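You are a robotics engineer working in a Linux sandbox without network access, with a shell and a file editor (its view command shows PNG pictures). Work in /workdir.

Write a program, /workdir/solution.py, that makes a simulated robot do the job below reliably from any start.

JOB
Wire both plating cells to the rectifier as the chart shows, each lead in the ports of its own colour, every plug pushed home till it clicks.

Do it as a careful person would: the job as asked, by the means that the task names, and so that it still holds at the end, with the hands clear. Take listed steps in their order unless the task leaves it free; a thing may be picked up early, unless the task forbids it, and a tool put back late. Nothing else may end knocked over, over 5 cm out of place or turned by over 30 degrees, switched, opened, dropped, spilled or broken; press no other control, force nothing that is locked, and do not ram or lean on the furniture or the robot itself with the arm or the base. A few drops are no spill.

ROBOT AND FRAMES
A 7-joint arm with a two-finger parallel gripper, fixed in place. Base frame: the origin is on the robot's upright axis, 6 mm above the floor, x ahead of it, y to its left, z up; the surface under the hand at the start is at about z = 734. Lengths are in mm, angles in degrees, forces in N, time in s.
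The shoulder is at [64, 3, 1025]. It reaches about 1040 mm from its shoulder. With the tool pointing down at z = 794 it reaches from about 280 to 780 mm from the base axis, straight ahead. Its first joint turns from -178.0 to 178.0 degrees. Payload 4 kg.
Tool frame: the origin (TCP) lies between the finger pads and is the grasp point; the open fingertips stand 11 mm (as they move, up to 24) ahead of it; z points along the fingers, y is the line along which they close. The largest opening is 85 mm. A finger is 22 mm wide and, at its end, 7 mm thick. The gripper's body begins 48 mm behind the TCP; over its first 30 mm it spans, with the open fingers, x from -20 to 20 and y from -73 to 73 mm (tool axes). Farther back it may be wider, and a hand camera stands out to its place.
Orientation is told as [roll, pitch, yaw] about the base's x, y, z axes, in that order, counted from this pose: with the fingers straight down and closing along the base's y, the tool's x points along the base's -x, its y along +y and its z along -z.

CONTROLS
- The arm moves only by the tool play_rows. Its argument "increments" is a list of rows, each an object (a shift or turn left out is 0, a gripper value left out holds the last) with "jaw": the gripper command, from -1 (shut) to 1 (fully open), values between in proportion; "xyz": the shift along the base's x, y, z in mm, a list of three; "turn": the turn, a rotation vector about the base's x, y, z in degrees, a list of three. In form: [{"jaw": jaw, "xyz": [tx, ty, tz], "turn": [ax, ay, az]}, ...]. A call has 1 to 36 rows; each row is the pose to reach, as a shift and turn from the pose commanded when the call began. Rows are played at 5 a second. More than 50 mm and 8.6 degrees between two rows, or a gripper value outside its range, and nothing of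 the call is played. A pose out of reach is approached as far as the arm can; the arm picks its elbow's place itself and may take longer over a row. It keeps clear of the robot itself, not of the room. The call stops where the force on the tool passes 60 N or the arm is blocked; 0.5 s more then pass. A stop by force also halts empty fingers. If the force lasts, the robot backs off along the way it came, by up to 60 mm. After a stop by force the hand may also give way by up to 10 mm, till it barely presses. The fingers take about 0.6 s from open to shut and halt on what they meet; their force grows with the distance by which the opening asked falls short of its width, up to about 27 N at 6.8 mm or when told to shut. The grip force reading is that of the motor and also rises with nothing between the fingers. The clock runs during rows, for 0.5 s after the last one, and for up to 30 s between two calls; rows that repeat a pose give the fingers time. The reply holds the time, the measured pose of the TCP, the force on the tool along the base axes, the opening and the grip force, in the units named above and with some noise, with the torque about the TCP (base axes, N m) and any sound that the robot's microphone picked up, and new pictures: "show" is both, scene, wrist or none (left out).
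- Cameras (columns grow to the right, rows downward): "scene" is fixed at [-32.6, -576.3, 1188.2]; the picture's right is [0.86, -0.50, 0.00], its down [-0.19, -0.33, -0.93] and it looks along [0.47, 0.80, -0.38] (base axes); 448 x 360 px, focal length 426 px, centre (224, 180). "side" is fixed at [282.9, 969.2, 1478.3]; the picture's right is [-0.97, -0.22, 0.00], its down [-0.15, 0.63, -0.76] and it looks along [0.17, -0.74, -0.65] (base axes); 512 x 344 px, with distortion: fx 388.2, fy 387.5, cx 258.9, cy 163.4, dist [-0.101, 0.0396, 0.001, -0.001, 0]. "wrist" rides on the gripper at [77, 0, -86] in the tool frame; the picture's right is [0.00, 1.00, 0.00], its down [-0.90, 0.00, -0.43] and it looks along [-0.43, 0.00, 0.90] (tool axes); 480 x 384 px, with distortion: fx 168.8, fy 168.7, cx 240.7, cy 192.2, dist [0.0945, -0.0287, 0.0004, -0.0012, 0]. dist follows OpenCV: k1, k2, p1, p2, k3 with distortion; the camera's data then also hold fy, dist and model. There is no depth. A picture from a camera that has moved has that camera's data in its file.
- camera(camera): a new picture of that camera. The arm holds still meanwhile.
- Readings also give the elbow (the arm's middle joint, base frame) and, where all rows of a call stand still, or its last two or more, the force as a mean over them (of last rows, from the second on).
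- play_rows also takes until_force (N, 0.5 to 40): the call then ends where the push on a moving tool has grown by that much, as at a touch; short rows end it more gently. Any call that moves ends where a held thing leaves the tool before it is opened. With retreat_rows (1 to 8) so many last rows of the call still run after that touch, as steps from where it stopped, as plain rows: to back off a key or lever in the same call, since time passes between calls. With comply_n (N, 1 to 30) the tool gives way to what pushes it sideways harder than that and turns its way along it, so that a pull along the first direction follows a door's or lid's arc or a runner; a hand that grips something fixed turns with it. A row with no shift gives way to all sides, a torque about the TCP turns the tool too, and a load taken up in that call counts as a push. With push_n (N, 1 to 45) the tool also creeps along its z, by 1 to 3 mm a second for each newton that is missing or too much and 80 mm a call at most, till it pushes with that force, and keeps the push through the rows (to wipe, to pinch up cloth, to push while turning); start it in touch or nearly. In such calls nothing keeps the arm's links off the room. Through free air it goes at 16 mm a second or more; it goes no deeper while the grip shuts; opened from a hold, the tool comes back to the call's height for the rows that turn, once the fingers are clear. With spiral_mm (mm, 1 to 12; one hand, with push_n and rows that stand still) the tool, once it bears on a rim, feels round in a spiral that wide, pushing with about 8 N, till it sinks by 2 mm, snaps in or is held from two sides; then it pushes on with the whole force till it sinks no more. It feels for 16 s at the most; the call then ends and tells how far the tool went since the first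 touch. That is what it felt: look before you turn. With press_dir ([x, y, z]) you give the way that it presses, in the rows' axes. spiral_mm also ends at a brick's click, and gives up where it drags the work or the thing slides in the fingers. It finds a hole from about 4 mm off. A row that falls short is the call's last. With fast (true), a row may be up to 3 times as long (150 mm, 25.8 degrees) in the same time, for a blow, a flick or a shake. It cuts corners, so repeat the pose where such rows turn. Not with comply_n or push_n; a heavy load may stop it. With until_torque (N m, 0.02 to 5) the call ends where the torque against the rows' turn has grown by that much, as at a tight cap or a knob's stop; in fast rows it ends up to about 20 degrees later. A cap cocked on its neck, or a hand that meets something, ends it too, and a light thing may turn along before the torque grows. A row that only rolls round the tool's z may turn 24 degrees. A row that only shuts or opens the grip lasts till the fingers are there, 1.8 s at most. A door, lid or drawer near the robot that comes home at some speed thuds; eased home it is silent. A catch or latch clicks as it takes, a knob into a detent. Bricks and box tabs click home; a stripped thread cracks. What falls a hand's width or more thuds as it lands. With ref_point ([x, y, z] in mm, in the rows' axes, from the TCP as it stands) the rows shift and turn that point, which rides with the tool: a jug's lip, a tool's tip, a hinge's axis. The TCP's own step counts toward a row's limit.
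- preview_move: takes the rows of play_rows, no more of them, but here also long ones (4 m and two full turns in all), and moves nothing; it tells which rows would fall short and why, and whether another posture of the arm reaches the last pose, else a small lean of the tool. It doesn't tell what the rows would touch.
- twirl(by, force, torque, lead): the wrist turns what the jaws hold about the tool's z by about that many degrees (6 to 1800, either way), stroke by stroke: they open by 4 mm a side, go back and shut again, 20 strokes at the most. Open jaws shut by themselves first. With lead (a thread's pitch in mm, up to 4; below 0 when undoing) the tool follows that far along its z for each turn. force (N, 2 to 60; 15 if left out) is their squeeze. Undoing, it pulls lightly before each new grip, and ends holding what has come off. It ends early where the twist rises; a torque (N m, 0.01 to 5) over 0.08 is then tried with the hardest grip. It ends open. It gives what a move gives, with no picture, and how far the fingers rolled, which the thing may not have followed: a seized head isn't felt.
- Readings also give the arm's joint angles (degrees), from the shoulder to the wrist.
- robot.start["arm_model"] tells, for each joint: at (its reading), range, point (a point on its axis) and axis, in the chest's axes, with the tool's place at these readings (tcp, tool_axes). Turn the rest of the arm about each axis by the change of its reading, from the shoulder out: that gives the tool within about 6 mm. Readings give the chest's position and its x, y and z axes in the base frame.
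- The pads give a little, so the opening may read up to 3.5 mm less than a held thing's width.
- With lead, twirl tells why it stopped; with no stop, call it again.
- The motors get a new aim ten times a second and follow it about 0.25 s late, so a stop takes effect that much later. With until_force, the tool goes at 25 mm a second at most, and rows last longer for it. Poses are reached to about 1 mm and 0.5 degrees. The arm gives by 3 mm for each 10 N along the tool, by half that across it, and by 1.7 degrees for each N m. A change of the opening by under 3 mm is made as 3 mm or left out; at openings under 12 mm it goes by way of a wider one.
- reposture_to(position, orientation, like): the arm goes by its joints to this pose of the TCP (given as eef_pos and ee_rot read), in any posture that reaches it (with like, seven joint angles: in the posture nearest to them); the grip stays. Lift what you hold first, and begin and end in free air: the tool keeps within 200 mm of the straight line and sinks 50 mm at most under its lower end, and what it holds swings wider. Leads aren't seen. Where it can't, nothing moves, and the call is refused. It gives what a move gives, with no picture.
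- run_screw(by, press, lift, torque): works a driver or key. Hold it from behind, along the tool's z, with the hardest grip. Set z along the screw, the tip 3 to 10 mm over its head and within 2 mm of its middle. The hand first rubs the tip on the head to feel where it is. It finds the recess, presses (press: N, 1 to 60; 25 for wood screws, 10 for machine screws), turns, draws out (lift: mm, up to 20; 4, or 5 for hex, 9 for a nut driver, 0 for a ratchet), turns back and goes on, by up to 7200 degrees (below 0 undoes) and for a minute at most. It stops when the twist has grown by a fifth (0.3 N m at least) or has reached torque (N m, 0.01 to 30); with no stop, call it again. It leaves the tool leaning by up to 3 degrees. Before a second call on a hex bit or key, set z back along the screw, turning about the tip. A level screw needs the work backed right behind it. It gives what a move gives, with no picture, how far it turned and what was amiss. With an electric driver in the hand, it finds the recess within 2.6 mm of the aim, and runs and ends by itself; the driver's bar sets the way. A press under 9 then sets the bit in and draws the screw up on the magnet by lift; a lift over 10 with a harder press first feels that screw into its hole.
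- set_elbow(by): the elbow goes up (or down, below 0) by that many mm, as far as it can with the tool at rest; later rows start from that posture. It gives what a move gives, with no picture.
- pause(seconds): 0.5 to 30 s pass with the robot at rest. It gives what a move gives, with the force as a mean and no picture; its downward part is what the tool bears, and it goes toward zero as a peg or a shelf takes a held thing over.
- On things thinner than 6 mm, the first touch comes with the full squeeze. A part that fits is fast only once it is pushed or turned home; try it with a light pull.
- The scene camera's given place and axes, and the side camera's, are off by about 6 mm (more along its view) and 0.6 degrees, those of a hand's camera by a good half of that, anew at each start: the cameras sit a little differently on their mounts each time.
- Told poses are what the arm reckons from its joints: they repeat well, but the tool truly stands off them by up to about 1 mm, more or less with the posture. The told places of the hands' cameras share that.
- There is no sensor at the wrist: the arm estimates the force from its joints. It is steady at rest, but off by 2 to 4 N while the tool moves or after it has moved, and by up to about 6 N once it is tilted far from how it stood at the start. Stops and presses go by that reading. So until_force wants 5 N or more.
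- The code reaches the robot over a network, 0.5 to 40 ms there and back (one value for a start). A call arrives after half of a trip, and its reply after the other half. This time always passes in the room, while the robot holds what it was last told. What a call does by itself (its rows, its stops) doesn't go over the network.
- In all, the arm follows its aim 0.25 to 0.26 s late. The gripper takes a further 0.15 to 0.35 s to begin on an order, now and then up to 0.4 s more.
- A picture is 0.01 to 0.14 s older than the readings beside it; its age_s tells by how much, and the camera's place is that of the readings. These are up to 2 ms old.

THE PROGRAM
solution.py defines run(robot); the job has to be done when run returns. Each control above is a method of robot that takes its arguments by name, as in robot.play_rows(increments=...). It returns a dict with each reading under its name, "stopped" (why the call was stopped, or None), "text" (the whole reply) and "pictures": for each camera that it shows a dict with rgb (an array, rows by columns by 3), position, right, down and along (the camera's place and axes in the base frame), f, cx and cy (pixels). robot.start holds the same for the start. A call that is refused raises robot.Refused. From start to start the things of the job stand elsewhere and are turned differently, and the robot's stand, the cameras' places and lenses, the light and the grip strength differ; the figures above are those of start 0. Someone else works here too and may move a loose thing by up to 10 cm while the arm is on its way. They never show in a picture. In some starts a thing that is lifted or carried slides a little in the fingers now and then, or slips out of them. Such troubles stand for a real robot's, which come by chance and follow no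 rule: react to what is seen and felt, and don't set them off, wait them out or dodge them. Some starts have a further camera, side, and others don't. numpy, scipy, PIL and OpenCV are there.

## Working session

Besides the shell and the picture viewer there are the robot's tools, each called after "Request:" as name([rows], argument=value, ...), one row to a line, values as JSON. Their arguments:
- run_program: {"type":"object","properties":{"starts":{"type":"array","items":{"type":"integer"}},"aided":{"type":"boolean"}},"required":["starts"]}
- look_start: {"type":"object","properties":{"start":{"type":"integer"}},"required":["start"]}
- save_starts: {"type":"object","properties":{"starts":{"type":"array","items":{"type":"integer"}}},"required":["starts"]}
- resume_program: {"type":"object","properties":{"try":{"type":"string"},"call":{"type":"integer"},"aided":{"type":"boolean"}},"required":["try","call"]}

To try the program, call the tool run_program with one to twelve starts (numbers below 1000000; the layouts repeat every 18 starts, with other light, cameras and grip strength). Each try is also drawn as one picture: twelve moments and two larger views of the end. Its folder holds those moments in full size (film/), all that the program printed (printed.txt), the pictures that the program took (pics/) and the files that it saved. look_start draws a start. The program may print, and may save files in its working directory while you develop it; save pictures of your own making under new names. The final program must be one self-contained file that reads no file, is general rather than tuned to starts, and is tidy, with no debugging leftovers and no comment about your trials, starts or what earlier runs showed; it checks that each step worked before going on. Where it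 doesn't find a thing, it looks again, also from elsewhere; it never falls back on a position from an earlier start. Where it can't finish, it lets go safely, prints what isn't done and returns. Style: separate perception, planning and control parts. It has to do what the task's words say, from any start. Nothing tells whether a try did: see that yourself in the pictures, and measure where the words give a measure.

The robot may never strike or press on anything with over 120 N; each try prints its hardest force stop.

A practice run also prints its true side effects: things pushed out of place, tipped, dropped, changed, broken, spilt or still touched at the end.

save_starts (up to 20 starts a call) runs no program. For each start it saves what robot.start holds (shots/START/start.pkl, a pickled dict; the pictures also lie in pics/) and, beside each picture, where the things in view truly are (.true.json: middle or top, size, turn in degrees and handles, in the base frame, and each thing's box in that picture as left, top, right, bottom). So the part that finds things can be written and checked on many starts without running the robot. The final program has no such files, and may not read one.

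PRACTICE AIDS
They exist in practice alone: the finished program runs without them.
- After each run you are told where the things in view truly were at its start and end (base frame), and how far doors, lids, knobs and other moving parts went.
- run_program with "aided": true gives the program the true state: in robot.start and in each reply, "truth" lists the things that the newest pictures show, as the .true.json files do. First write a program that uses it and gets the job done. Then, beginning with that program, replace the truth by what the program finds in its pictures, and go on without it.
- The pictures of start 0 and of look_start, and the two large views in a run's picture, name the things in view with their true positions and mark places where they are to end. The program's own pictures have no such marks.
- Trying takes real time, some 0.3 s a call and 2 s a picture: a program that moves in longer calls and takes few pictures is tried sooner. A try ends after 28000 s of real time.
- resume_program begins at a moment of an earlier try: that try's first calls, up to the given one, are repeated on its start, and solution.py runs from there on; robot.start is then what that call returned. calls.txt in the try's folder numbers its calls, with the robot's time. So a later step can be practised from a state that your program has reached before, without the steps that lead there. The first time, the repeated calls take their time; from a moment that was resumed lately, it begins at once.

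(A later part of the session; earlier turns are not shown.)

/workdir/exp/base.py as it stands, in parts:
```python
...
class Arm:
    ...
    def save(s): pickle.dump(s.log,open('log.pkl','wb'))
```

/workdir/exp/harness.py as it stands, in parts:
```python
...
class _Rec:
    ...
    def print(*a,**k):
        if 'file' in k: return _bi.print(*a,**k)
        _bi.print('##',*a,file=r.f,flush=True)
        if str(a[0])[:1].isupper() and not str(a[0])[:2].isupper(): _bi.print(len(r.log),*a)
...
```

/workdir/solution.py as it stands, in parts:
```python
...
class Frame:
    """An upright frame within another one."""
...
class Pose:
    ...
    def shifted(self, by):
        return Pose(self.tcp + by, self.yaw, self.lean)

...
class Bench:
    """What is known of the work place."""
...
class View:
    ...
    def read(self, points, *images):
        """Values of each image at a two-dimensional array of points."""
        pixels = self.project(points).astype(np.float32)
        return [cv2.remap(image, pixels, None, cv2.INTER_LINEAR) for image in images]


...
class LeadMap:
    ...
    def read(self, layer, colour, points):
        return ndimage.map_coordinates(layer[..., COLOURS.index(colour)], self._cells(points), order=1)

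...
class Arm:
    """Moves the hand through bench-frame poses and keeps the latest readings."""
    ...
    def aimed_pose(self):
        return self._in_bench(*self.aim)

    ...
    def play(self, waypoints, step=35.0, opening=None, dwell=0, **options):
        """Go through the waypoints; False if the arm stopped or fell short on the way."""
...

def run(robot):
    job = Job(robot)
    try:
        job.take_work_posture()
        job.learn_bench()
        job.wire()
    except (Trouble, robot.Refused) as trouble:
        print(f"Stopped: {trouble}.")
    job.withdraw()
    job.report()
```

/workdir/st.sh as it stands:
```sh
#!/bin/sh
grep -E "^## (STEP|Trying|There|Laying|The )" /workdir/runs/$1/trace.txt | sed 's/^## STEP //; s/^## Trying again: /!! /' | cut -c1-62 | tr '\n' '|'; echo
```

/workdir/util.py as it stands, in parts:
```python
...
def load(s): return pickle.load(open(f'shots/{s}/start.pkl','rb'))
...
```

View /workdir/v/a.png

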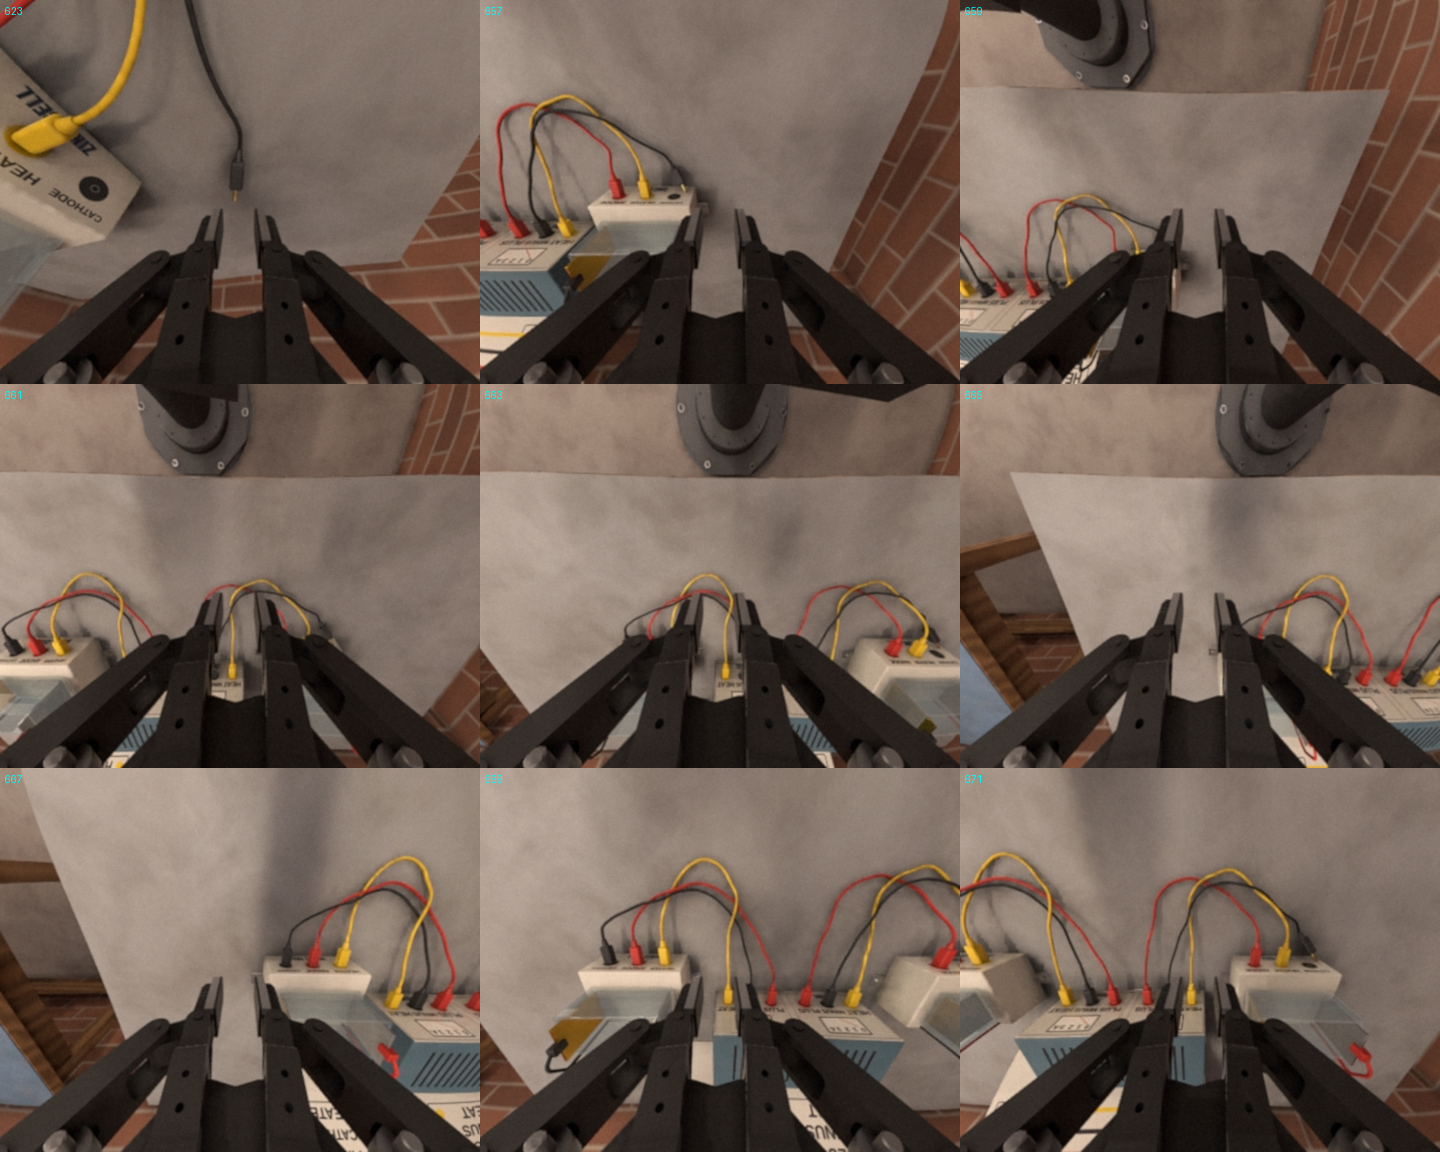

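```bash
cd /workdir && cp solution.py final_v1.py && ./mk.sh 24 && cat src/00_head.py src/10_models.py src/20_view.py
```

```text
"""Wire both plating cells to the rectifier.

The chart joins each rectifier channel to the cell of the same metal, red port to
red port, black to black and yellow to yellow.  The program finds the panels and the
leads with the hand camera, takes one plug at a time, pushes it in until it clicks,
and looks over the bench again before every next step.

Parts: models, perception, planning, control, the job.  Units: mm, degrees, N.
The bench frame has its origin on the bench top below the middle of the rectifier's
panel, with x into the panel, y to the left and z up.
"""
import functools
import itertools
from dataclasses import dataclass, field

import cv2
import numpy as np
from scipy import ndimage
from scipy.optimize import least_squares, minimize
from scipy.spatial.transform import Rotation


# ======================================================================================
# Models: sizes of the things and of the hand, and a little geometry
# ======================================================================================

COLOURS = ("red", "black", "yellow")
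METALS = ("zinc", "nickel")
ROUGH_BENCH_Z = 740.0              # base frame; only to aim the first pictures

PORT_HEIGHT = 40.0
PORT_RADIUS = 12.0
RECTIFIER_PORTS = (-110.0, -70.0, -30.0, 30.0, 70.0, 110.0)
CELL_PORTS = (-44.0, 0.0, 44.0)
CELL_SEARCH_AT = (-80.0, 260.0)    # where beside the rectifier the search for a cell begins
# Boxes (low corner, high corner), from the foot of the panel's middle.
RECTIFIER_BOXES = (((0, -135, 0), (120, 135, 116)),)
CELL_BOXES = (((0, -74, 0), (112, 74, 71)), ((24, -66, 0), (112, 66, 137)),
              ((45, -66, 0), (118, 66, 174)), ((42, -92, 0), (70, 92, 4)))

# A plug's frame: origin in the middle of its body, x towards the pin.
PLUG_HALF_LENGTH = 15.0
PLUG_HALF_WIDTH = 7.0
PLUG_DIAGONAL = 19.3
PIN_TIP = 31.0
PLUG_TAIL = -25.0                  # end of the sleeve, where the cord comes out
CORD_LENGTH = 360.0
CORD_RADIUS = 2.0

TOOL_DOWN = np.diag([-1.0, 1.0, -1.0])
CAMERA_IN_TOOL = np.array([77.0, 0.0, -86.0])
CAMERA_LEAN = 25.5                 # between the hand camera's axis and the fingers
FINGER_REACH = 24.3                # fingertips ahead of the TCP when nearly shut
OPEN_FINGERTIP = (11.0, -1.8, 7.2)  # the corner that the camera sees; y counts from half the opening
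FINGER_HALF_WIDTH = 11.0
FINGER_THICKNESS = 7.5
WRIST_BEHIND_TCP = 309.5
FULL_OPENING = 85.0
UP = np.array([0.0, 0.0, 1.0])


def wrap(angle):
    return (angle + 180.0) % 360.0 - 180.0


def ahead(yaw):
    """Level unit vector(s) of a heading."""
    yaw = np.radians(yaw)
    return np.stack([np.cos(yaw), np.sin(yaw), np.zeros_like(yaw)], axis=-1)


def bearing(vector):
    return float(np.degrees(np.arctan2(vector[1], vector[0])))


def about_z(yaw):
    return Rotation.from_euler("z", yaw, degrees=True).as_matrix()


def grid(xs, ys, zs):
    """All combinations of the coordinates, without the axes that hold only one value."""
    return np.stack(np.meshgrid(xs, ys, zs, indexing="ij"), axis=-1).squeeze().astype(float)


def corners(low, high):
    return np.array(list(itertools.product(*zip(low, high))), float)


@dataclass
class Frame:
    """An upright frame within another one."""
    origin: np.ndarray
    yaw: float = 0.0

    def outward(self, points):
        return np.asarray(points, float) @ about_z(self.yaw).T + self.origin

    def inward(self, points):
        return (np.asarray(points, float) - self.origin) @ about_z(self.yaw)


def lying_at(tail, yaw):
    """Frame of a plug that lies on the bench with its cord's end at that place."""
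    return Frame(np.array([*tail[:2], PLUG_HALF_WIDTH]) - PLUG_TAIL * ahead(yaw), yaw)


@dataclass
class Pose:
    """The hand: its TCP, its heading, and how far the fingers lean forward from straight down."""
    tcp: np.ndarray
    yaw: float = 0.0
    lean: float = 0.0

    @classmethod
    def with_camera_at(cls, place, yaw, lean):
        return cls(np.asarray(place, float) - cls(UP, yaw, lean).axes @ CAMERA_IN_TOOL, yaw, lean)

    @classmethod
    def looking_at(cls, target, distance, yaw, lean):
        slant = np.radians(lean + CAMERA_LEAN)
        sight = np.sin(slant) * ahead(yaw) - np.cos(slant) * UP
        return cls.with_camera_at(target - distance * sight, yaw, lean)

    @property
    def axes(self):
        return Rotation.from_euler("yz", [-self.lean, self.yaw], degrees=True).as_matrix() @ TOOL_DOWN

    def shifted(self, by):
        return Pose(self.tcp + by, self.yaw, self.lean)

    def at_height(self, z):
        return self.shifted((z - self.tcp[2]) * UP)

    def towards(self, other, part):
        return Pose(self.tcp + part * (other.tcp - self.tcp), self.yaw + part * (other.yaw - self.yaw),
                    self.lean + part * (other.lean - self.lean))

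    def steps_to(self, other, shift, turn):
        """Evenly spaced poses up to the other one, no farther apart than the shift and turn."""
        count = max(np.linalg.norm(other.tcp - self.tcp) / shift,
                    np.hypot(other.yaw - self.yaw, other.lean - self.lean) / turn, 1.0)
        count = int(np.ceil(count))
        return [self.towards(other, (k + 1) / count) for k in range(count)]


def poses_along(waypoints, shift, turn):
    return [pose for a, b in zip(waypoints, waypoints[1:]) for pose in a.steps_to(b, shift, turn)]


@dataclass(eq=False)
class Port:
    place: np.ndarray
    colour: str
    metal: str
    unit: str
    wired: bool = False
    clicked: bool = False

    def __str__(self):
        return f"{self.colour} port of the {self.metal} {self.unit}"

    @property
    def seat(self):
        """Frame of a plug that is home in this port."""
        return Frame(self.place - PLUG_HALF_LENGTH * ahead(0.0))


@dataclass(eq=False)
class Unit:
    """The rectifier or a cell, placed by the foot of its panel's middle."""
    foot: np.ndarray
    offsets: tuple
    shape: tuple

    @property
    def port_places(self):
        return self.foot + grid([0.0], self.offsets, [PORT_HEIGHT])

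    @property
    def boxes(self):
        return [(self.foot + low, self.foot + high) for low, high in self.shape]


@dataclass
class Bench:
    """What is known of the work place."""
    frame: Frame                                                       # within the base frame
    mount: np.ndarray = field(default_factory=lambda: np.zeros(6))     # the hand camera's error
    units: list = field(default_factory=list)
    ports: list = field(default_factory=list)
    attempts: list = field(default_factory=list)                       # places where a lead was taken before

    @property
    def boxes(self):
        return [box for unit in self.units for box in unit.boxes]

    def mate(self, port):
        """The port that the chart joins this one to."""
        return next(p for p in self.ports if p is not port and (p.colour, p.metal) == (port.colour, port.metal))

    def attempts_near(self, place):
        return sum(np.linalg.norm((place - other)[:2]) < 15.0 for other in self.attempts)


@dataclass(eq=False)
class Plug:
    """One end of a lead: loose on the bench, or home in a port."""
    colour: str
    frame: Frame
    score: float = 1.0             # how surely it was seen
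    port: Port = None
    partner: "Plug" = None
    cord: np.ndarray = None        # points along the cord, from this plug on

    @property
    def place(self):
        return self.frame.origin

    @property
    def nose(self):
        return self.frame.outward([PLUG_HALF_LENGTH, 0.0, 0.0])

    @property
    def tail(self):
        return self.frame.outward([PLUG_TAIL, 0.0, 0.0])


@dataclass
class Grip:
    """How the fingers take something that lies along a frame's x, at the height of a plug's axis."""
    lean: float
    along: float                   # the pads' middle
    above_bench: float             # the fingers' lowest corner
    opening: float

    def pose(self, frame):
        lean = np.radians(self.lean)
        rise = self.above_bench + FINGER_REACH * np.cos(lean) + FINGER_HALF_WIDTH * abs(np.sin(lean))
        rise -= PLUG_HALF_WIDTH
        return Pose(frame.outward([self.along - rise * np.tan(lean), 0.0, rise]), frame.yaw, self.lean)


class Trouble(Exception):
    """A step did not work."""


# ======================================================================================
# Perception
# ======================================================================================

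class View:
    """A picture of the hand camera, white-balanced, that can be read at bench-frame points."""

    def __init__(self, picture, bench, tool, opening):
        self.picture, self.bench, self.tool, self.opening = picture, bench, tool, opening
        rgb = picture["rgb"].astype(np.float32)
        upper = rgb[:rgb.shape[0] // 2].reshape(-1, 3) + 1.0
        tint = np.median(upper / upper.mean(axis=1, keepdims=True), axis=0)
        self.rgb = rgb / (tint * np.median(upper))
        self.told_axes = np.array([picture["right"], picture["down"], picture["along"]], float)
        self.free = self._beside_hand()

    @property
    def place(self):
        told = np.asarray(self.picture["position"], float)
        return self.bench.frame.inward(told + self.bench.mount[:3] @ self.told_axes)

    def project(self, points):
        error = Rotation.from_rotvec(self.bench.mount[3:], degrees=True).as_matrix()
        axes = error @ self.told_axes @ about_z(self.bench.frame.yaw)
        return self._lens((np.asarray(points, float) - self.place) @ axes.T)

    def from_tool(self, points):
        tcp, axes = self.tool
        return self.bench.frame.inward(tcp + np.asarray(points, float) @ axes.T)

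    def project_from_tool(self, points):
        return self.project(self.from_tool(points))

    def _lens(self, points):
        camera = self.picture
        depth = np.maximum(points[..., 2], 1e-3)
        x, y = points[..., 0] / depth, points[..., 1] / depth
        shrink = 2.0 / np.maximum(np.hypot(x, y), 2.0)     # the lens model holds only near the picture
        x, y = x * shrink, y * shrink
        k1, k2, p1, p2, k3 = camera.get("dist", np.zeros(5))
        r2 = x * x + y * y
        gain = 1.0 + r2 * (k1 + r2 * (k2 + r2 * k3))
        u = x * gain + 2 * p1 * x * y + p2 * (r2 + 2 * x * x)
        v = y * gain + 2 * p2 * x * y + p1 * (r2 + 2 * y * y)
        grow = 1.0 / np.maximum(shrink, 0.05)
        return np.stack([camera["f"] * u * grow + camera["cx"] - 0.5,
                         camera.get("fy", camera["f"]) * v * grow + camera["cy"] - 0.5], axis=-1)

    def _beside_hand(self):
        """Mask of the pixels that the hand itself does not cover."""
        free = np.ones(self.rgb.shape[:2], np.float32)
        gap, tip = self.opening / 2, FINGER_REACH - 13.3 * (self.opening / FULL_OPENING) ** 2.7
        parts = [corners((-14, gap - 4, tip - 40), (13, gap + 12, tip + 2)),
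                 np.vstack([corners((-16, gap - 4, tip - 45), (17, gap + 22, tip - 30)),
                            corners((-20, gap + 20, tip - 56), (17, gap + 36, tip - 44)),
                            corners((-22, 2, -80), (21, 74, -68))]),
                 corners((-22, 0, -80), (22, 30, -58))]
        for part, side in itertools.product(parts, (1, -1)):
            blank_out(free, self.project_from_tool(part * [1, side, 1]))
        return free

    def beside(self, boxes, margin):
        """Mask of the pixels that neither the hand nor the boxes cover."""
        free = self.free.copy()
        for low, high in boxes:
            spans = [np.linspace(a - margin, b + margin, 5) for a, b in zip(low, high)]
            blank_out(free, self.project(grid(*spans)))
        return free

    def read(self, points, *images):
        """Values of each image at a two-dimensional array of points."""
        pixels = self.project(points).astype(np.float32)
        return [cv2.remap(image, pixels, None, cv2.INTER_LINEAR) for image in images]


def blank_out(mask, pixels):
    cv2.fillConvexPoly(mask, cv2.convexHull(pixels.reshape(-1, 2).round().astype(np.int32)), 0.0)


def ramp(values, low, high):
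    return np.clip((values - low) / (high - low), 0.0, 1.0).astype(np.float32)


def hues(rgb):
    """How red, how yellow and how blue the colours are, each from 0 to 1."""
    r, g, b = np.moveaxis(rgb, -1, 0)
    top = rgb.max(axis=-1) + 0.08
    red = ramp((r - g) / top, 0.12, 0.42) * ramp((r - 2 * g + b) / top, 0.0, 0.12)
    yellow = ramp((g - b) / top, 0.10, 0.40) * ramp((r - b) / top, 0.05, 0.2)
    blue = ramp((b - r) / top, 0.10, 0.22)
    return red, yellow, blue


def turned_grid(reach, yaw, step=1.0):
    """Coordinates along and across a heading, for a square filter kernel."""
    span = np.arange(-reach, reach + step / 2, step)
    return np.moveaxis(Frame(np.zeros(3), yaw).inward(grid(span, span, [0.0]))[..., :2], -1, 0)


def mean_over(image, region):
    """For each cell, the image's mean over the region laid around it."""
    kernel = region.astype(np.float32)
    return cv2.filter2D(image, -1, kernel / kernel.sum(), borderType=cv2.BORDER_CONSTANT)
```

Request:
run_program(starts=[85])

```text
start 85: the program ran to its end; ended at 992 s after 543 calls; force stops 0; side effects: none; picture: runs/016_start85/film.png
truly, at the start (base frame, mm): black lead middle [471.0, 513.0, 736.0]; black plug middle [563.0, 593.0, 740.0], turned -68.0 degrees; black plug middle [592.0, 519.0, 740.0], turned -68.0 degrees; yellow lead middle [361.0, 354.0, 736.0]; yellow plug middle [479.0, 384.0, 740.0], turned -95.0 degrees; yellow plug middle [472.0, 305.0, 740.0], turned -95.0 degrees; red lead middle [351.0, 216.0, 736.0]; red plug middle [467.0, 253.0, 740.0], turned -91.0 degrees; red plug middle [466.0, 173.0, 740.0], turned -91.0 degrees; yellow lead middle [432.0, 114.0, 736.0]; yellow plug middle [540.0, 175.0, 740.0], turned -82.0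 degrees; yellow plug middle [551.0, 96.0, 740.0], turned -82.0 degrees; black lead middle [433.0, 19.0, 736.0]; black plug middle [550.0, 52.0, 740.0], turned -93.0 degrees; black plug middle [545.0, -28.0, 740.0], turned -93.0 degrees; red lead middle [438.0, -139.0, 736.0]
truly, at the end (base frame, mm): black lead middle [512.0, 309.0, 763.0]; black plug middle [532.0, 443.0, 773.0], turned -83.0 degrees; black plug middle [639.0, 221.0, 772.0], turned -84.0 degrees; yellow lead middle [513.0, 273.0, 757.0]; yellow plug middle [537.0, 399.0, 773.0], turned -82.0 degrees; yellow plug middle [634.0, 260.0, 773.0], turned -83.0 degrees; red lead middle [509.0, 227.0, 753.0]; red plug middle [542.0, 356.0, 772.0], turned -83.0 degrees; red plug middle [644.0, 181.0, 773.0], turned -83.0 degrees; yellow lead middle [519.0, -12.0, 753.0]; yellow plug middle [660.0, 42.0, 773.0], turned -83.0 degrees; yellow plug middle [593.0, -73.0, 773.0], turned -83.0 degrees; black lead middle [536.0, -31.0, 757.0]; black plug middle [656.0, 81.0, 773.0], turned -83.0 degrees; black plug middle [604.0, -160.0, 773.0], turned -84.0 degrees; red lead middle [529.0, 0.0, 755.0]
544 Both cells are wired, and every plug clicked home.
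steps 15 real 1079 cpu 176
```

```bash
cd /workdir && ./st.sh 016_start85; python - <<'E'
L=[l.split() for l in open('runs/015_start85/calls.txt')]
t=[0]+[float(l[1]) for l in L]
for a,b in ((378,448),(462,472),(486,496),(510,523),(537,558),(572,607)):
    print(' '.join('%d:%s%.1f'%(k,'C' if L[k-1][3]=='camera' else '',t[k]-t[k-1]) for k in range(a,b+1)));print()
E
grep -E "^## (probe|push|STEP)" runs/016_start85/trace.txt | cut -c1-90; ls runs/015_start85/pics | grep png | sed 's/_wrist.png//' | tr '\n' ' ' | cut -c350-; ls runs/015_start85/film
```

```text
0 y(-119,-42,1)>-215|1 SHIFT b(-124,-85,-10)k0(-124,-85,-10)>(-94,-118,+0) g0/0/1|2 b(-95,-116,-12)>-70|3 r(-138,-287,-31)>-30|4 r(-178,-306,-77)>-259|5 b(-114,-182,-5)>-303 g28/-4/1|6 y(-122,23,47)>-110|7 y(-173,174,-11)>110|8 SHIFT r(-183,123,-8)k0(-183,123,-8)>(-96,26,+0) g0/0/1|9 y(-145,254,60)>260|10 r(-118,41,-45)>216|11 r(-165,2,-44)>30|12 b(-49,447,14)>304L-300|13 SHIFT b(-137,342,68)k0(-153,322,43)>(-236,304,-90) g38/0/1|14 b(-210,293,-32)>70D|
378:1.9 379:1.4 380:C0.0 381:1.7 382:C0.0 383:1.5 384:C0.0 385:1.9 386:C0.0 387:2.5 388:C0.0 389:1.7 390:C0.0 391:2.1 392:C0.1 393:2.4 394:C0.1 395:9.2 396:C0.0 397:0.9 398:2.3 399:1.5 400:8.1 401:8.4 402:7.7 403:4.2 404:1.0 405:0.7 406:2.7 407:0.7 408:0.7 409:2.7 410:0.9 411:0.7 412:3.1 413:1.2 414:0.7 415:3.4 416:1.1 417:1.1 418:1.1 419:1.1 420:1.1 421:1.1 422:1.2 423:1.1 424:1.1 425:1.1 426:1.1 427:1.1 428:1.1 429:1.1 430:2.2 431:1.5 432:2.1 433:1.7 434:0.9 435:1.1 436:1.1 437:1.1 438:1.2 439:1.1 440:0.7 441:1.7 442:1.1 443:1.9 444:4.4 445:1.7 446:1.9 447:1.3 448:C0.0

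462:C0.0 463:8.4 464:0.7 465:2.5 466:1.5 467:2.7 468:0.7 469:1.7 470:3.4 471:2.1 472:C0.0

486:C0.1 487:7.2 488:1.4 489:2.5 490:2.2 491:4.6 492:0.7 493:1.7 494:3.3 495:1.9 496:C0.0

510:C0.0 511:9.0 512:0.7 513:2.3 514:1.7 515:5.5 516:2.7 517:2.1 518:3.4 519:1.3 520:2.1 521:4.1 522:1.5 523:C0.0

537:C0.0 538:6.6 539:C0.1 540:0.8 541:2.3 542:1.7 543:7.9 544:7.9 545:2.3 546:1.0 547:0.8 548:3.3 549:1.1 550:1.1 551:1.1 552:1.1 553:1.1 554:1.6 555:1.7 556:2.1 557:1.3 558:C0.0

572:C0.0 573:7.4 574:C0.0 575:1.6 576:2.3 577:1.7 578:7.0 579:0.9 580:0.7 581:3.3 582:1.1 583:1.2 584:1.1 585:1.1 586:1.1 587:1.2 588:1.1 589:1.5 590:1.7 591:2.1 592:2.0 593:0.9 594:1.1 595:1.1 596:1.1 597:1.1 598:1.1 599:0.7 600:1.7 601:1.2 602:1.7 603:4.3 604:1.7 605:1.9 606:1.3 607:C0.0

## STEP 0 y(-119,-42,1)>-215
## probe (0, 0) [ 9.6 -0.2 -0.2] [-11.4   0.1   4.2]
## push [ 5.   0.3 -0.1] True
## STEP 1 SHIFT b(-124,-85,-10)k0(-124,-85,-10)>(-94,-118,+0) g0/0/1
## STEP 2 b(-95,-116,-12)>-70
## probe (0, 0) [ 9.   0.3 -0. ] [-11.8  -0.    3.3]
## push [ 4.3 -0.4  0. ] True
## STEP 3 r(-138,-287,-31)>-30
## probe (0, 0) [ 9.4  0.2 -0.2] [-9.8 -1.2  2.8]
## push [ 5.1 -0.3 -0.2] True
## STEP 4 r(-178,-306,-77)>-259
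## probe (0, 0) [ 9.7 -0.1  0.1] [-9.3 -0.1  2.8]
## push [ 5.3  0.1 -0.4] True
## STEP 5 b(-114,-182,-5)>-303 g28/-4/1
## probe (0, 0) [7.2 0.3 0.2] [-14.   -0.2   4.5]
## push [ 5.2 -0.3  0. ] True
## STEP 6 y(-122,23,47)>-110
## probe (0, 0) [10.4 -0.2 -0.2] [-10.2  -2.2   1.4]
## push [ 3.9  0.  -0.3] True
## STEP 7 y(-173,174,-11)>110
## probe (0, 0) [ 8.9 -0.1 -0.2] [-12.   -4.    4.5]
## push [ 4.6 -0.1 -0.3] True
## STEP 8 SHIFT r(-183,123,-8)k0(-183,123,-8)>(-96,26,+0) g0/0/1
## STEP 9 y(-145,254,60)>260
## probe (0, 0) [ 8.5 -0.2 -0.1] [-11.7  -4.5   2.2]
## push [ 5.6 -0.2  0. ] True
## STEP 10 r(-118,41,-45)>216
## probe (0, 0) [10.9 -0.   0.5] [-9.8 -3.5  2.8]
## push [ 4.2  0.  -0.3] True
## STEP 11 r(-165,2,-44)>30
## probe (0, 0) [ 8.8  0.  -0.4] [-13.   -2.6   3.4]
## push [ 5.2  0.4 -0.3] True
## STEP 12 b(-49,447,14)>304L-300
## probe (0, 0) [ 6.9 -0.1 -0.8] [-13.   -3.5   1.4]
## push [6.5 0.1 0.2] True
## STEP 13 SHIFT b(-137,342,68)k0(-153,322,43)>(-236,304,-90) g38/0/1
## STEP 14 b(-210,293,-32)>70D
## probe (0, 0) [-1.   0.1 -0.2] [-1.3 -1.1 -0.5]
## probe (0, 2) [-1.   0.8  1.3] [-0.4 -0.7 -0.3]
## probe (0, -2) [-0.8  0.2 -2.4] [-0.5 -0.6 -0.4]
## probe (2, 1) [-1.1  2.3 -0.3] [-0.1 -0.4 -1.2]
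## probe (-2, 1) [-0.9 -2.4  1.1] [-0.7 -0.4 -1.2]
## probe (0, 4) [-0.7  0.2  3.2] [-3.3 -0.7 -2.1]
## probe (2, -1) [-0.9  3.  -2.1] [-0.9 -1.1 -0.8]
## probe (-2, -1) [-0.7 -0.9 -2.2] [-0.3 -0.5 -1.9]
## probe (0, 6) [-0.9  1.   4.8] [ 1.2 -0.4 -1.3]
## probe (0, -4) [ 7.3 -0.  -4.9] [-13.3  -2.7   2. ]
## push [ 9.  -0.6  1.5] True
8 300 303 305 307 319 321 323 325 327 329 331 333 336 352 354 357 359 361 363 365 367 369 387 389 391 393 395 397 399 402 404 422 424 426 428 430 432 434 436 438 493 495 497 499 501 503 505 507 517 519 521 524 526 528 530 532 542 544 546 548 550 552 555 557 570 572 574 576 578 581 583 585 587 606 609 611 613 615 617 619 621 623 657 659 661 663 665 667 669 671 
00_0s.png
01_46s.png
02_99s.png
03_158s.png
04_241s.png
05_349s.png
06_442s.png
07_638s.png
08_877s.png
09_1080s.png
10_1262s.png
11_1439s.png
```

```bash
cd /workdir && python - <<'E'
import pickle,numpy as np
n=pickle.load(open('runs/016_start85/notes.pkl','rb'))
b=n[0][1]
print(b[0],b[1],b[2]); 
src=open('final_v1.py').read()
src+=f'''
def run(robot):
    np.set_printoptions(precision=1,suppress=True,linewidth=170)
    bench=Bench(Frame(np.array({b[0].tolist()}),{b[1]}),np.array({b[2].tolist()}))
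    if 'arm_model' not in robot.start: robot.start['arm_model']={{'point':[[0,0,0],[64,3,0]]}}
    arm=Arm(robot,bench)
    def rep(t):
        p=arm.pose; print(t,p.tcp,round(p.yaw,1),round(p.lean,1),arm.force,arm.opening,arm.reply.get('heard'),arm.reply['stopped'] and arm.reply['stopped'][:40])
    print({[p[0].round(1).tolist() for p in b[4]]})
    rep('start')
    for c in ('wrist','scene','side'):
        try: robot.camera(camera=c)
        except Exception as e: print(e)
    for k in range(8):
        arm.play([arm.aimed_pose.shifted([3.0,0,0])],step=1.5); rep(k)
        if k in(3,5,7): robot.camera(camera='wrist')
'''
open('solution.py','w').write(src)
E
```

```text
[659.84732951 152.68355607 732.08983435] 6.762464111319792 [2.77578269 1.02299071 0.28898891 0.29828237 0.12105922 0.18080594]
```

Request:
resume_program(try="015_start85", call=403)

```text
start 85: the program ran to its end; ended at 778 s after 14 calls; force stops 0; side effects: black lead1 a is still touched; picture: runs/017_start85/film.png
truly, at the start (base frame, mm): black lead middle [471.0, 513.0, 736.0]; black plug middle [563.0, 593.0, 740.0], turned -68.0 degrees; black plug middle [592.0, 519.0, 740.0], turned -68.0 degrees; yellow lead middle [361.0, 354.0, 736.0]; yellow plug middle [479.0, 384.0, 740.0], turned -95.0 degrees; yellow plug middle [472.0, 305.0, 740.0], turned -95.0 degrees; red lead middle [351.0, 216.0, 736.0]; red plug middle [467.0, 253.0, 740.0], turned -91.0 degrees; red plug middle [466.0, 173.0, 740.0], turned -91.0 degrees; yellow lead middle [432.0, 114.0, 736.0]; yellow plug middle [540.0, 175.0, 740.0], turned -82.0 degrees; yellow plug middle [551.0, 96.0, 740.0], turned -82.0 degrees; black lead middle [433.0, 19.0, 736.0]; black plug middle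 [550.0, 52.0, 740.0], turned -93.0 degrees; black plug middle [545.0, -28.0, 740.0], turned -93.0 degrees; red lead middle [438.0, -139.0, 736.0]
truly, at the end (base frame, mm): black lead middle [449.0, 381.0, 737.0]; black plug middle [518.0, 444.0, 765.0], turned -83.0 degrees; black plug middle [507.0, 480.0, 740.0], turned -21.0 degrees; yellow lead middle [485.0, 297.0, 756.0]; yellow plug middle [537.0, 400.0, 773.0], turned -83.0 degrees; yellow plug middle [634.0, 260.0, 773.0], turned -83.0 degrees; red lead middle [495.0, 242.0, 752.0]; red plug middle [542.0, 356.0, 773.0], turned -83.0 degrees; red plug middle [644.0, 181.0, 773.0], turned -83.0 degrees; yellow lead middle [519.0, -11.0, 752.0]; yellow plug middle [660.0, 42.0, 772.0], turned -83.0 degrees; yellow plug middle [593.0, -73.0, 773.0], turned -83.0 degrees; black lead middle [536.0, -31.0, 757.0]; black plug middle [656.0, 81.0, 773.0], turned -83.0 degrees; black plug middle [604.0, -160.0, 773.0], turned -84.0 degrees; red lead middle [529.0, 0.0, 755.0]
[[-80.7, 216.2, 40.0], [-80.7, 260.2, 40.0], [-80.7, 304.2, 40.0], [-80.4, -303.9, 40.0], [-80.4, -259.9, 40.0], [-80.4, -215.9, 40.0], [0.0, 30.0, 40.0], [0.0, 70.0, 40.0], [0.0, 110.0, 40.0], [0.0, -110.0, 40.0], [0.0, -70.0, 40.0], [0.0, -30.0, 40.0]]
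start [-133.5  305.1   58.8] -0.1 20.7 [ 0.4 -0.6 -0.9] 14.1 None None
0 [-130.3  305.1   59.3] -0.2 20.7 [-0.  -0.3 -0.7] 14.1 None None
1 [-127.2  305.1   59.2] -0.2 20.6 [ 0.2 -0.1 -0.6] 14.1 None None
2 [-126.9  305.5   58.9] -0.1 20.5 [-3.4 -0.5 -0.1] 14.1 None None
3 [-126.7  306.    58.7] 0.0 20.3 [-8.8 -1.6  1.6] 14.1 None None
4 [-126.6  306.2   58.8] 0.0 20.0 [-14.7  -3.7   2.5] 14.1 None None
5 [-126.3  306.4   57.4] 0.0 19.8 [-16.7  -3.6   1.8] 14.1 None None
6 [-125.1  306.4   55.6] 0.1 19.5 [-18.8  -3.3   0.7] 14.1 None None
7 [-124.2  306.4   53.5] 0.2 19.2 [-20.6  -3.5  -1.6] 14.1 None None
```

Request:
resume_program(try="015_start85", call=578)

```text
start 85: the program ran to its end; ended at 1063 s after 14 calls; force stops 0; side effects: none; picture: runs/018_start85/film.png
truly, at the start (base frame, mm): black lead middle [471.0, 513.0, 736.0]; black plug middle [563.0, 593.0, 740.0], turned -68.0 degrees; black plug middle [592.0, 519.0, 740.0], turned -68.0 degrees; yellow lead middle [361.0, 354.0, 736.0]; yellow plug middle [479.0, 384.0, 740.0], turned -95.0 degrees; yellow plug middle [472.0, 305.0, 740.0], turned -95.0 degrees; red lead middle [351.0, 216.0, 736.0]; red plug middle [467.0, 253.0, 740.0], turned -91.0 degrees; red plug middle [466.0, 173.0, 740.0], turned -91.0 degrees; yellow lead middle [432.0, 114.0, 736.0]; yellow plug middle [540.0, 175.0, 740.0], turned -82.0 degrees; yellow plug middle [551.0, 96.0, 740.0], turned -82.0 degrees; black lead middle [433.0, 19.0, 736.0]; black plug middle [550.0, 52.0, 740.0], turned -93.0 degrees; black plug middle [545.0, -28.0, 740.0], turned -93.0 degrees; red lead middle [438.0, -139.0, 736.0]
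truly, at the end (base frame, mm): black lead middle [387.0, 412.0, 736.0]; black plug middle [448.0, 482.0, 740.0], turned -89.0 degrees; black plug middle [501.0, 473.0, 740.0], turned -43.0 degrees; yellow lead middle [485.0, 297.0, 754.0]; yellow plug middle [537.0, 400.0, 773.0], turned -83.0 degrees; yellow plug middle [634.0, 260.0, 773.0], turned -83.0 degrees; red lead middle [497.0, 236.0, 750.0]; red plug middle [542.0, 356.0, 772.0], turned -83.0 degrees; red plug middle [644.0, 181.0, 773.0], turned -83.0 degrees; yellow lead middle [519.0, -11.0, 752.0]; yellow plug middle [660.0, 42.0, 772.0], turned -83.0 degrees; yellow plug middle [593.0, -73.0, 773.0], turned -83.0 degrees; black lead middle [536.0, -31.0, 757.0]; black plug middle [656.0, 81.0, 773.0], turned -83.0 degrees; black plug middle [604.0, -160.0, 773.0], turned -84.0 degrees; red lead middle [529.0, 0.0, 755.0]
[[-80.7, 216.2, 40.0], [-80.7, 260.2, 40.0], [-80.7, 304.2, 40.0], [-80.4, -303.9, 40.0], [-80.4, -259.9, 40.0], [-80.4, -215.9, 40.0], [0.0, 30.0, 40.0], [0.0, 70.0, 40.0], [0.0, 110.0, 40.0], [0.0, -110.0, 40.0], [0.0, -70.0, 40.0], [0.0, -30.0, 40.0]]
start [-134.8  306.1   71.8] 0.2 19.9 [ 1.3 -2.1 -0.5] 0.0 None None
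0 [-131.7  305.3   71.6] 0.1 19.9 [ 0.8 -1.7 -0.4] 0.0 None None
1 [-128.5  305.4   72. ] 0.1 19.9 [ 0.6 -1.7 -0.7] 0.0 None None
2 [-125.2  305.6   72.2] 0.1 19.9 [ 0.1 -1.4 -0.5] 0.0 None None
3 [-122.6  305.2   71.3] 0.1 19.9 [ 0.  -1.4 -0.5] 0.0 None None
4 [-119.5  305.4   71.6] 0.1 19.9 [ 0.3 -1.2 -0.5] 0.0 None None
5 [-116.4  306.    71.7] 0.1 19.9 [-0.4 -1.6 -0.8] 0.0 None None
6 [-112.8  305.3   72. ] 0.2 19.9 [-0.5 -1.4 -1. ] 0.0 None None
7 [-110.4  305.7   72. ] 0.2 19.9 [-0.4 -1.5 -0.9] 0.0 None None
```

```bash
cd /workdir && ls runs/017_start85/pics | tail -14 && python - <<'E'
from PIL import Image, ImageDraw
import glob
fs=['runs/015_start85/pics/438_wrist.png']+sorted(glob.glob('runs/017_start85/pics/*wrist.png'))[-4:]+sorted(glob.glob('runs/017_start85/pics/*side.png')+glob.glob('runs/017_start85/pics/*scene.png'))[-1:]
W=Image.new('RGB',(480*3,384*2))
for i,f in enumerate(fs):
    im=Image.open(f).convert('RGB')
    if 'wrist' in f: im=im.crop((140,110,340,270)).resize((480,384),Image.LANCZOS)
    ImageDraw.Draw(im).text((5,5),f[5:],fill='cyan'); W.paste(im,(480*(i%3),384*(i//3)))
W.save('v/a.png')
E
```

```text
448_wrist.json
448_wrist.png
449_scene.json
449_scene.png
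450_side.json
450_side.png
455_wrist.json
455_wrist.png
458_wrist.json
458_wrist.png
461_wrist.json
461_wrist.png
```

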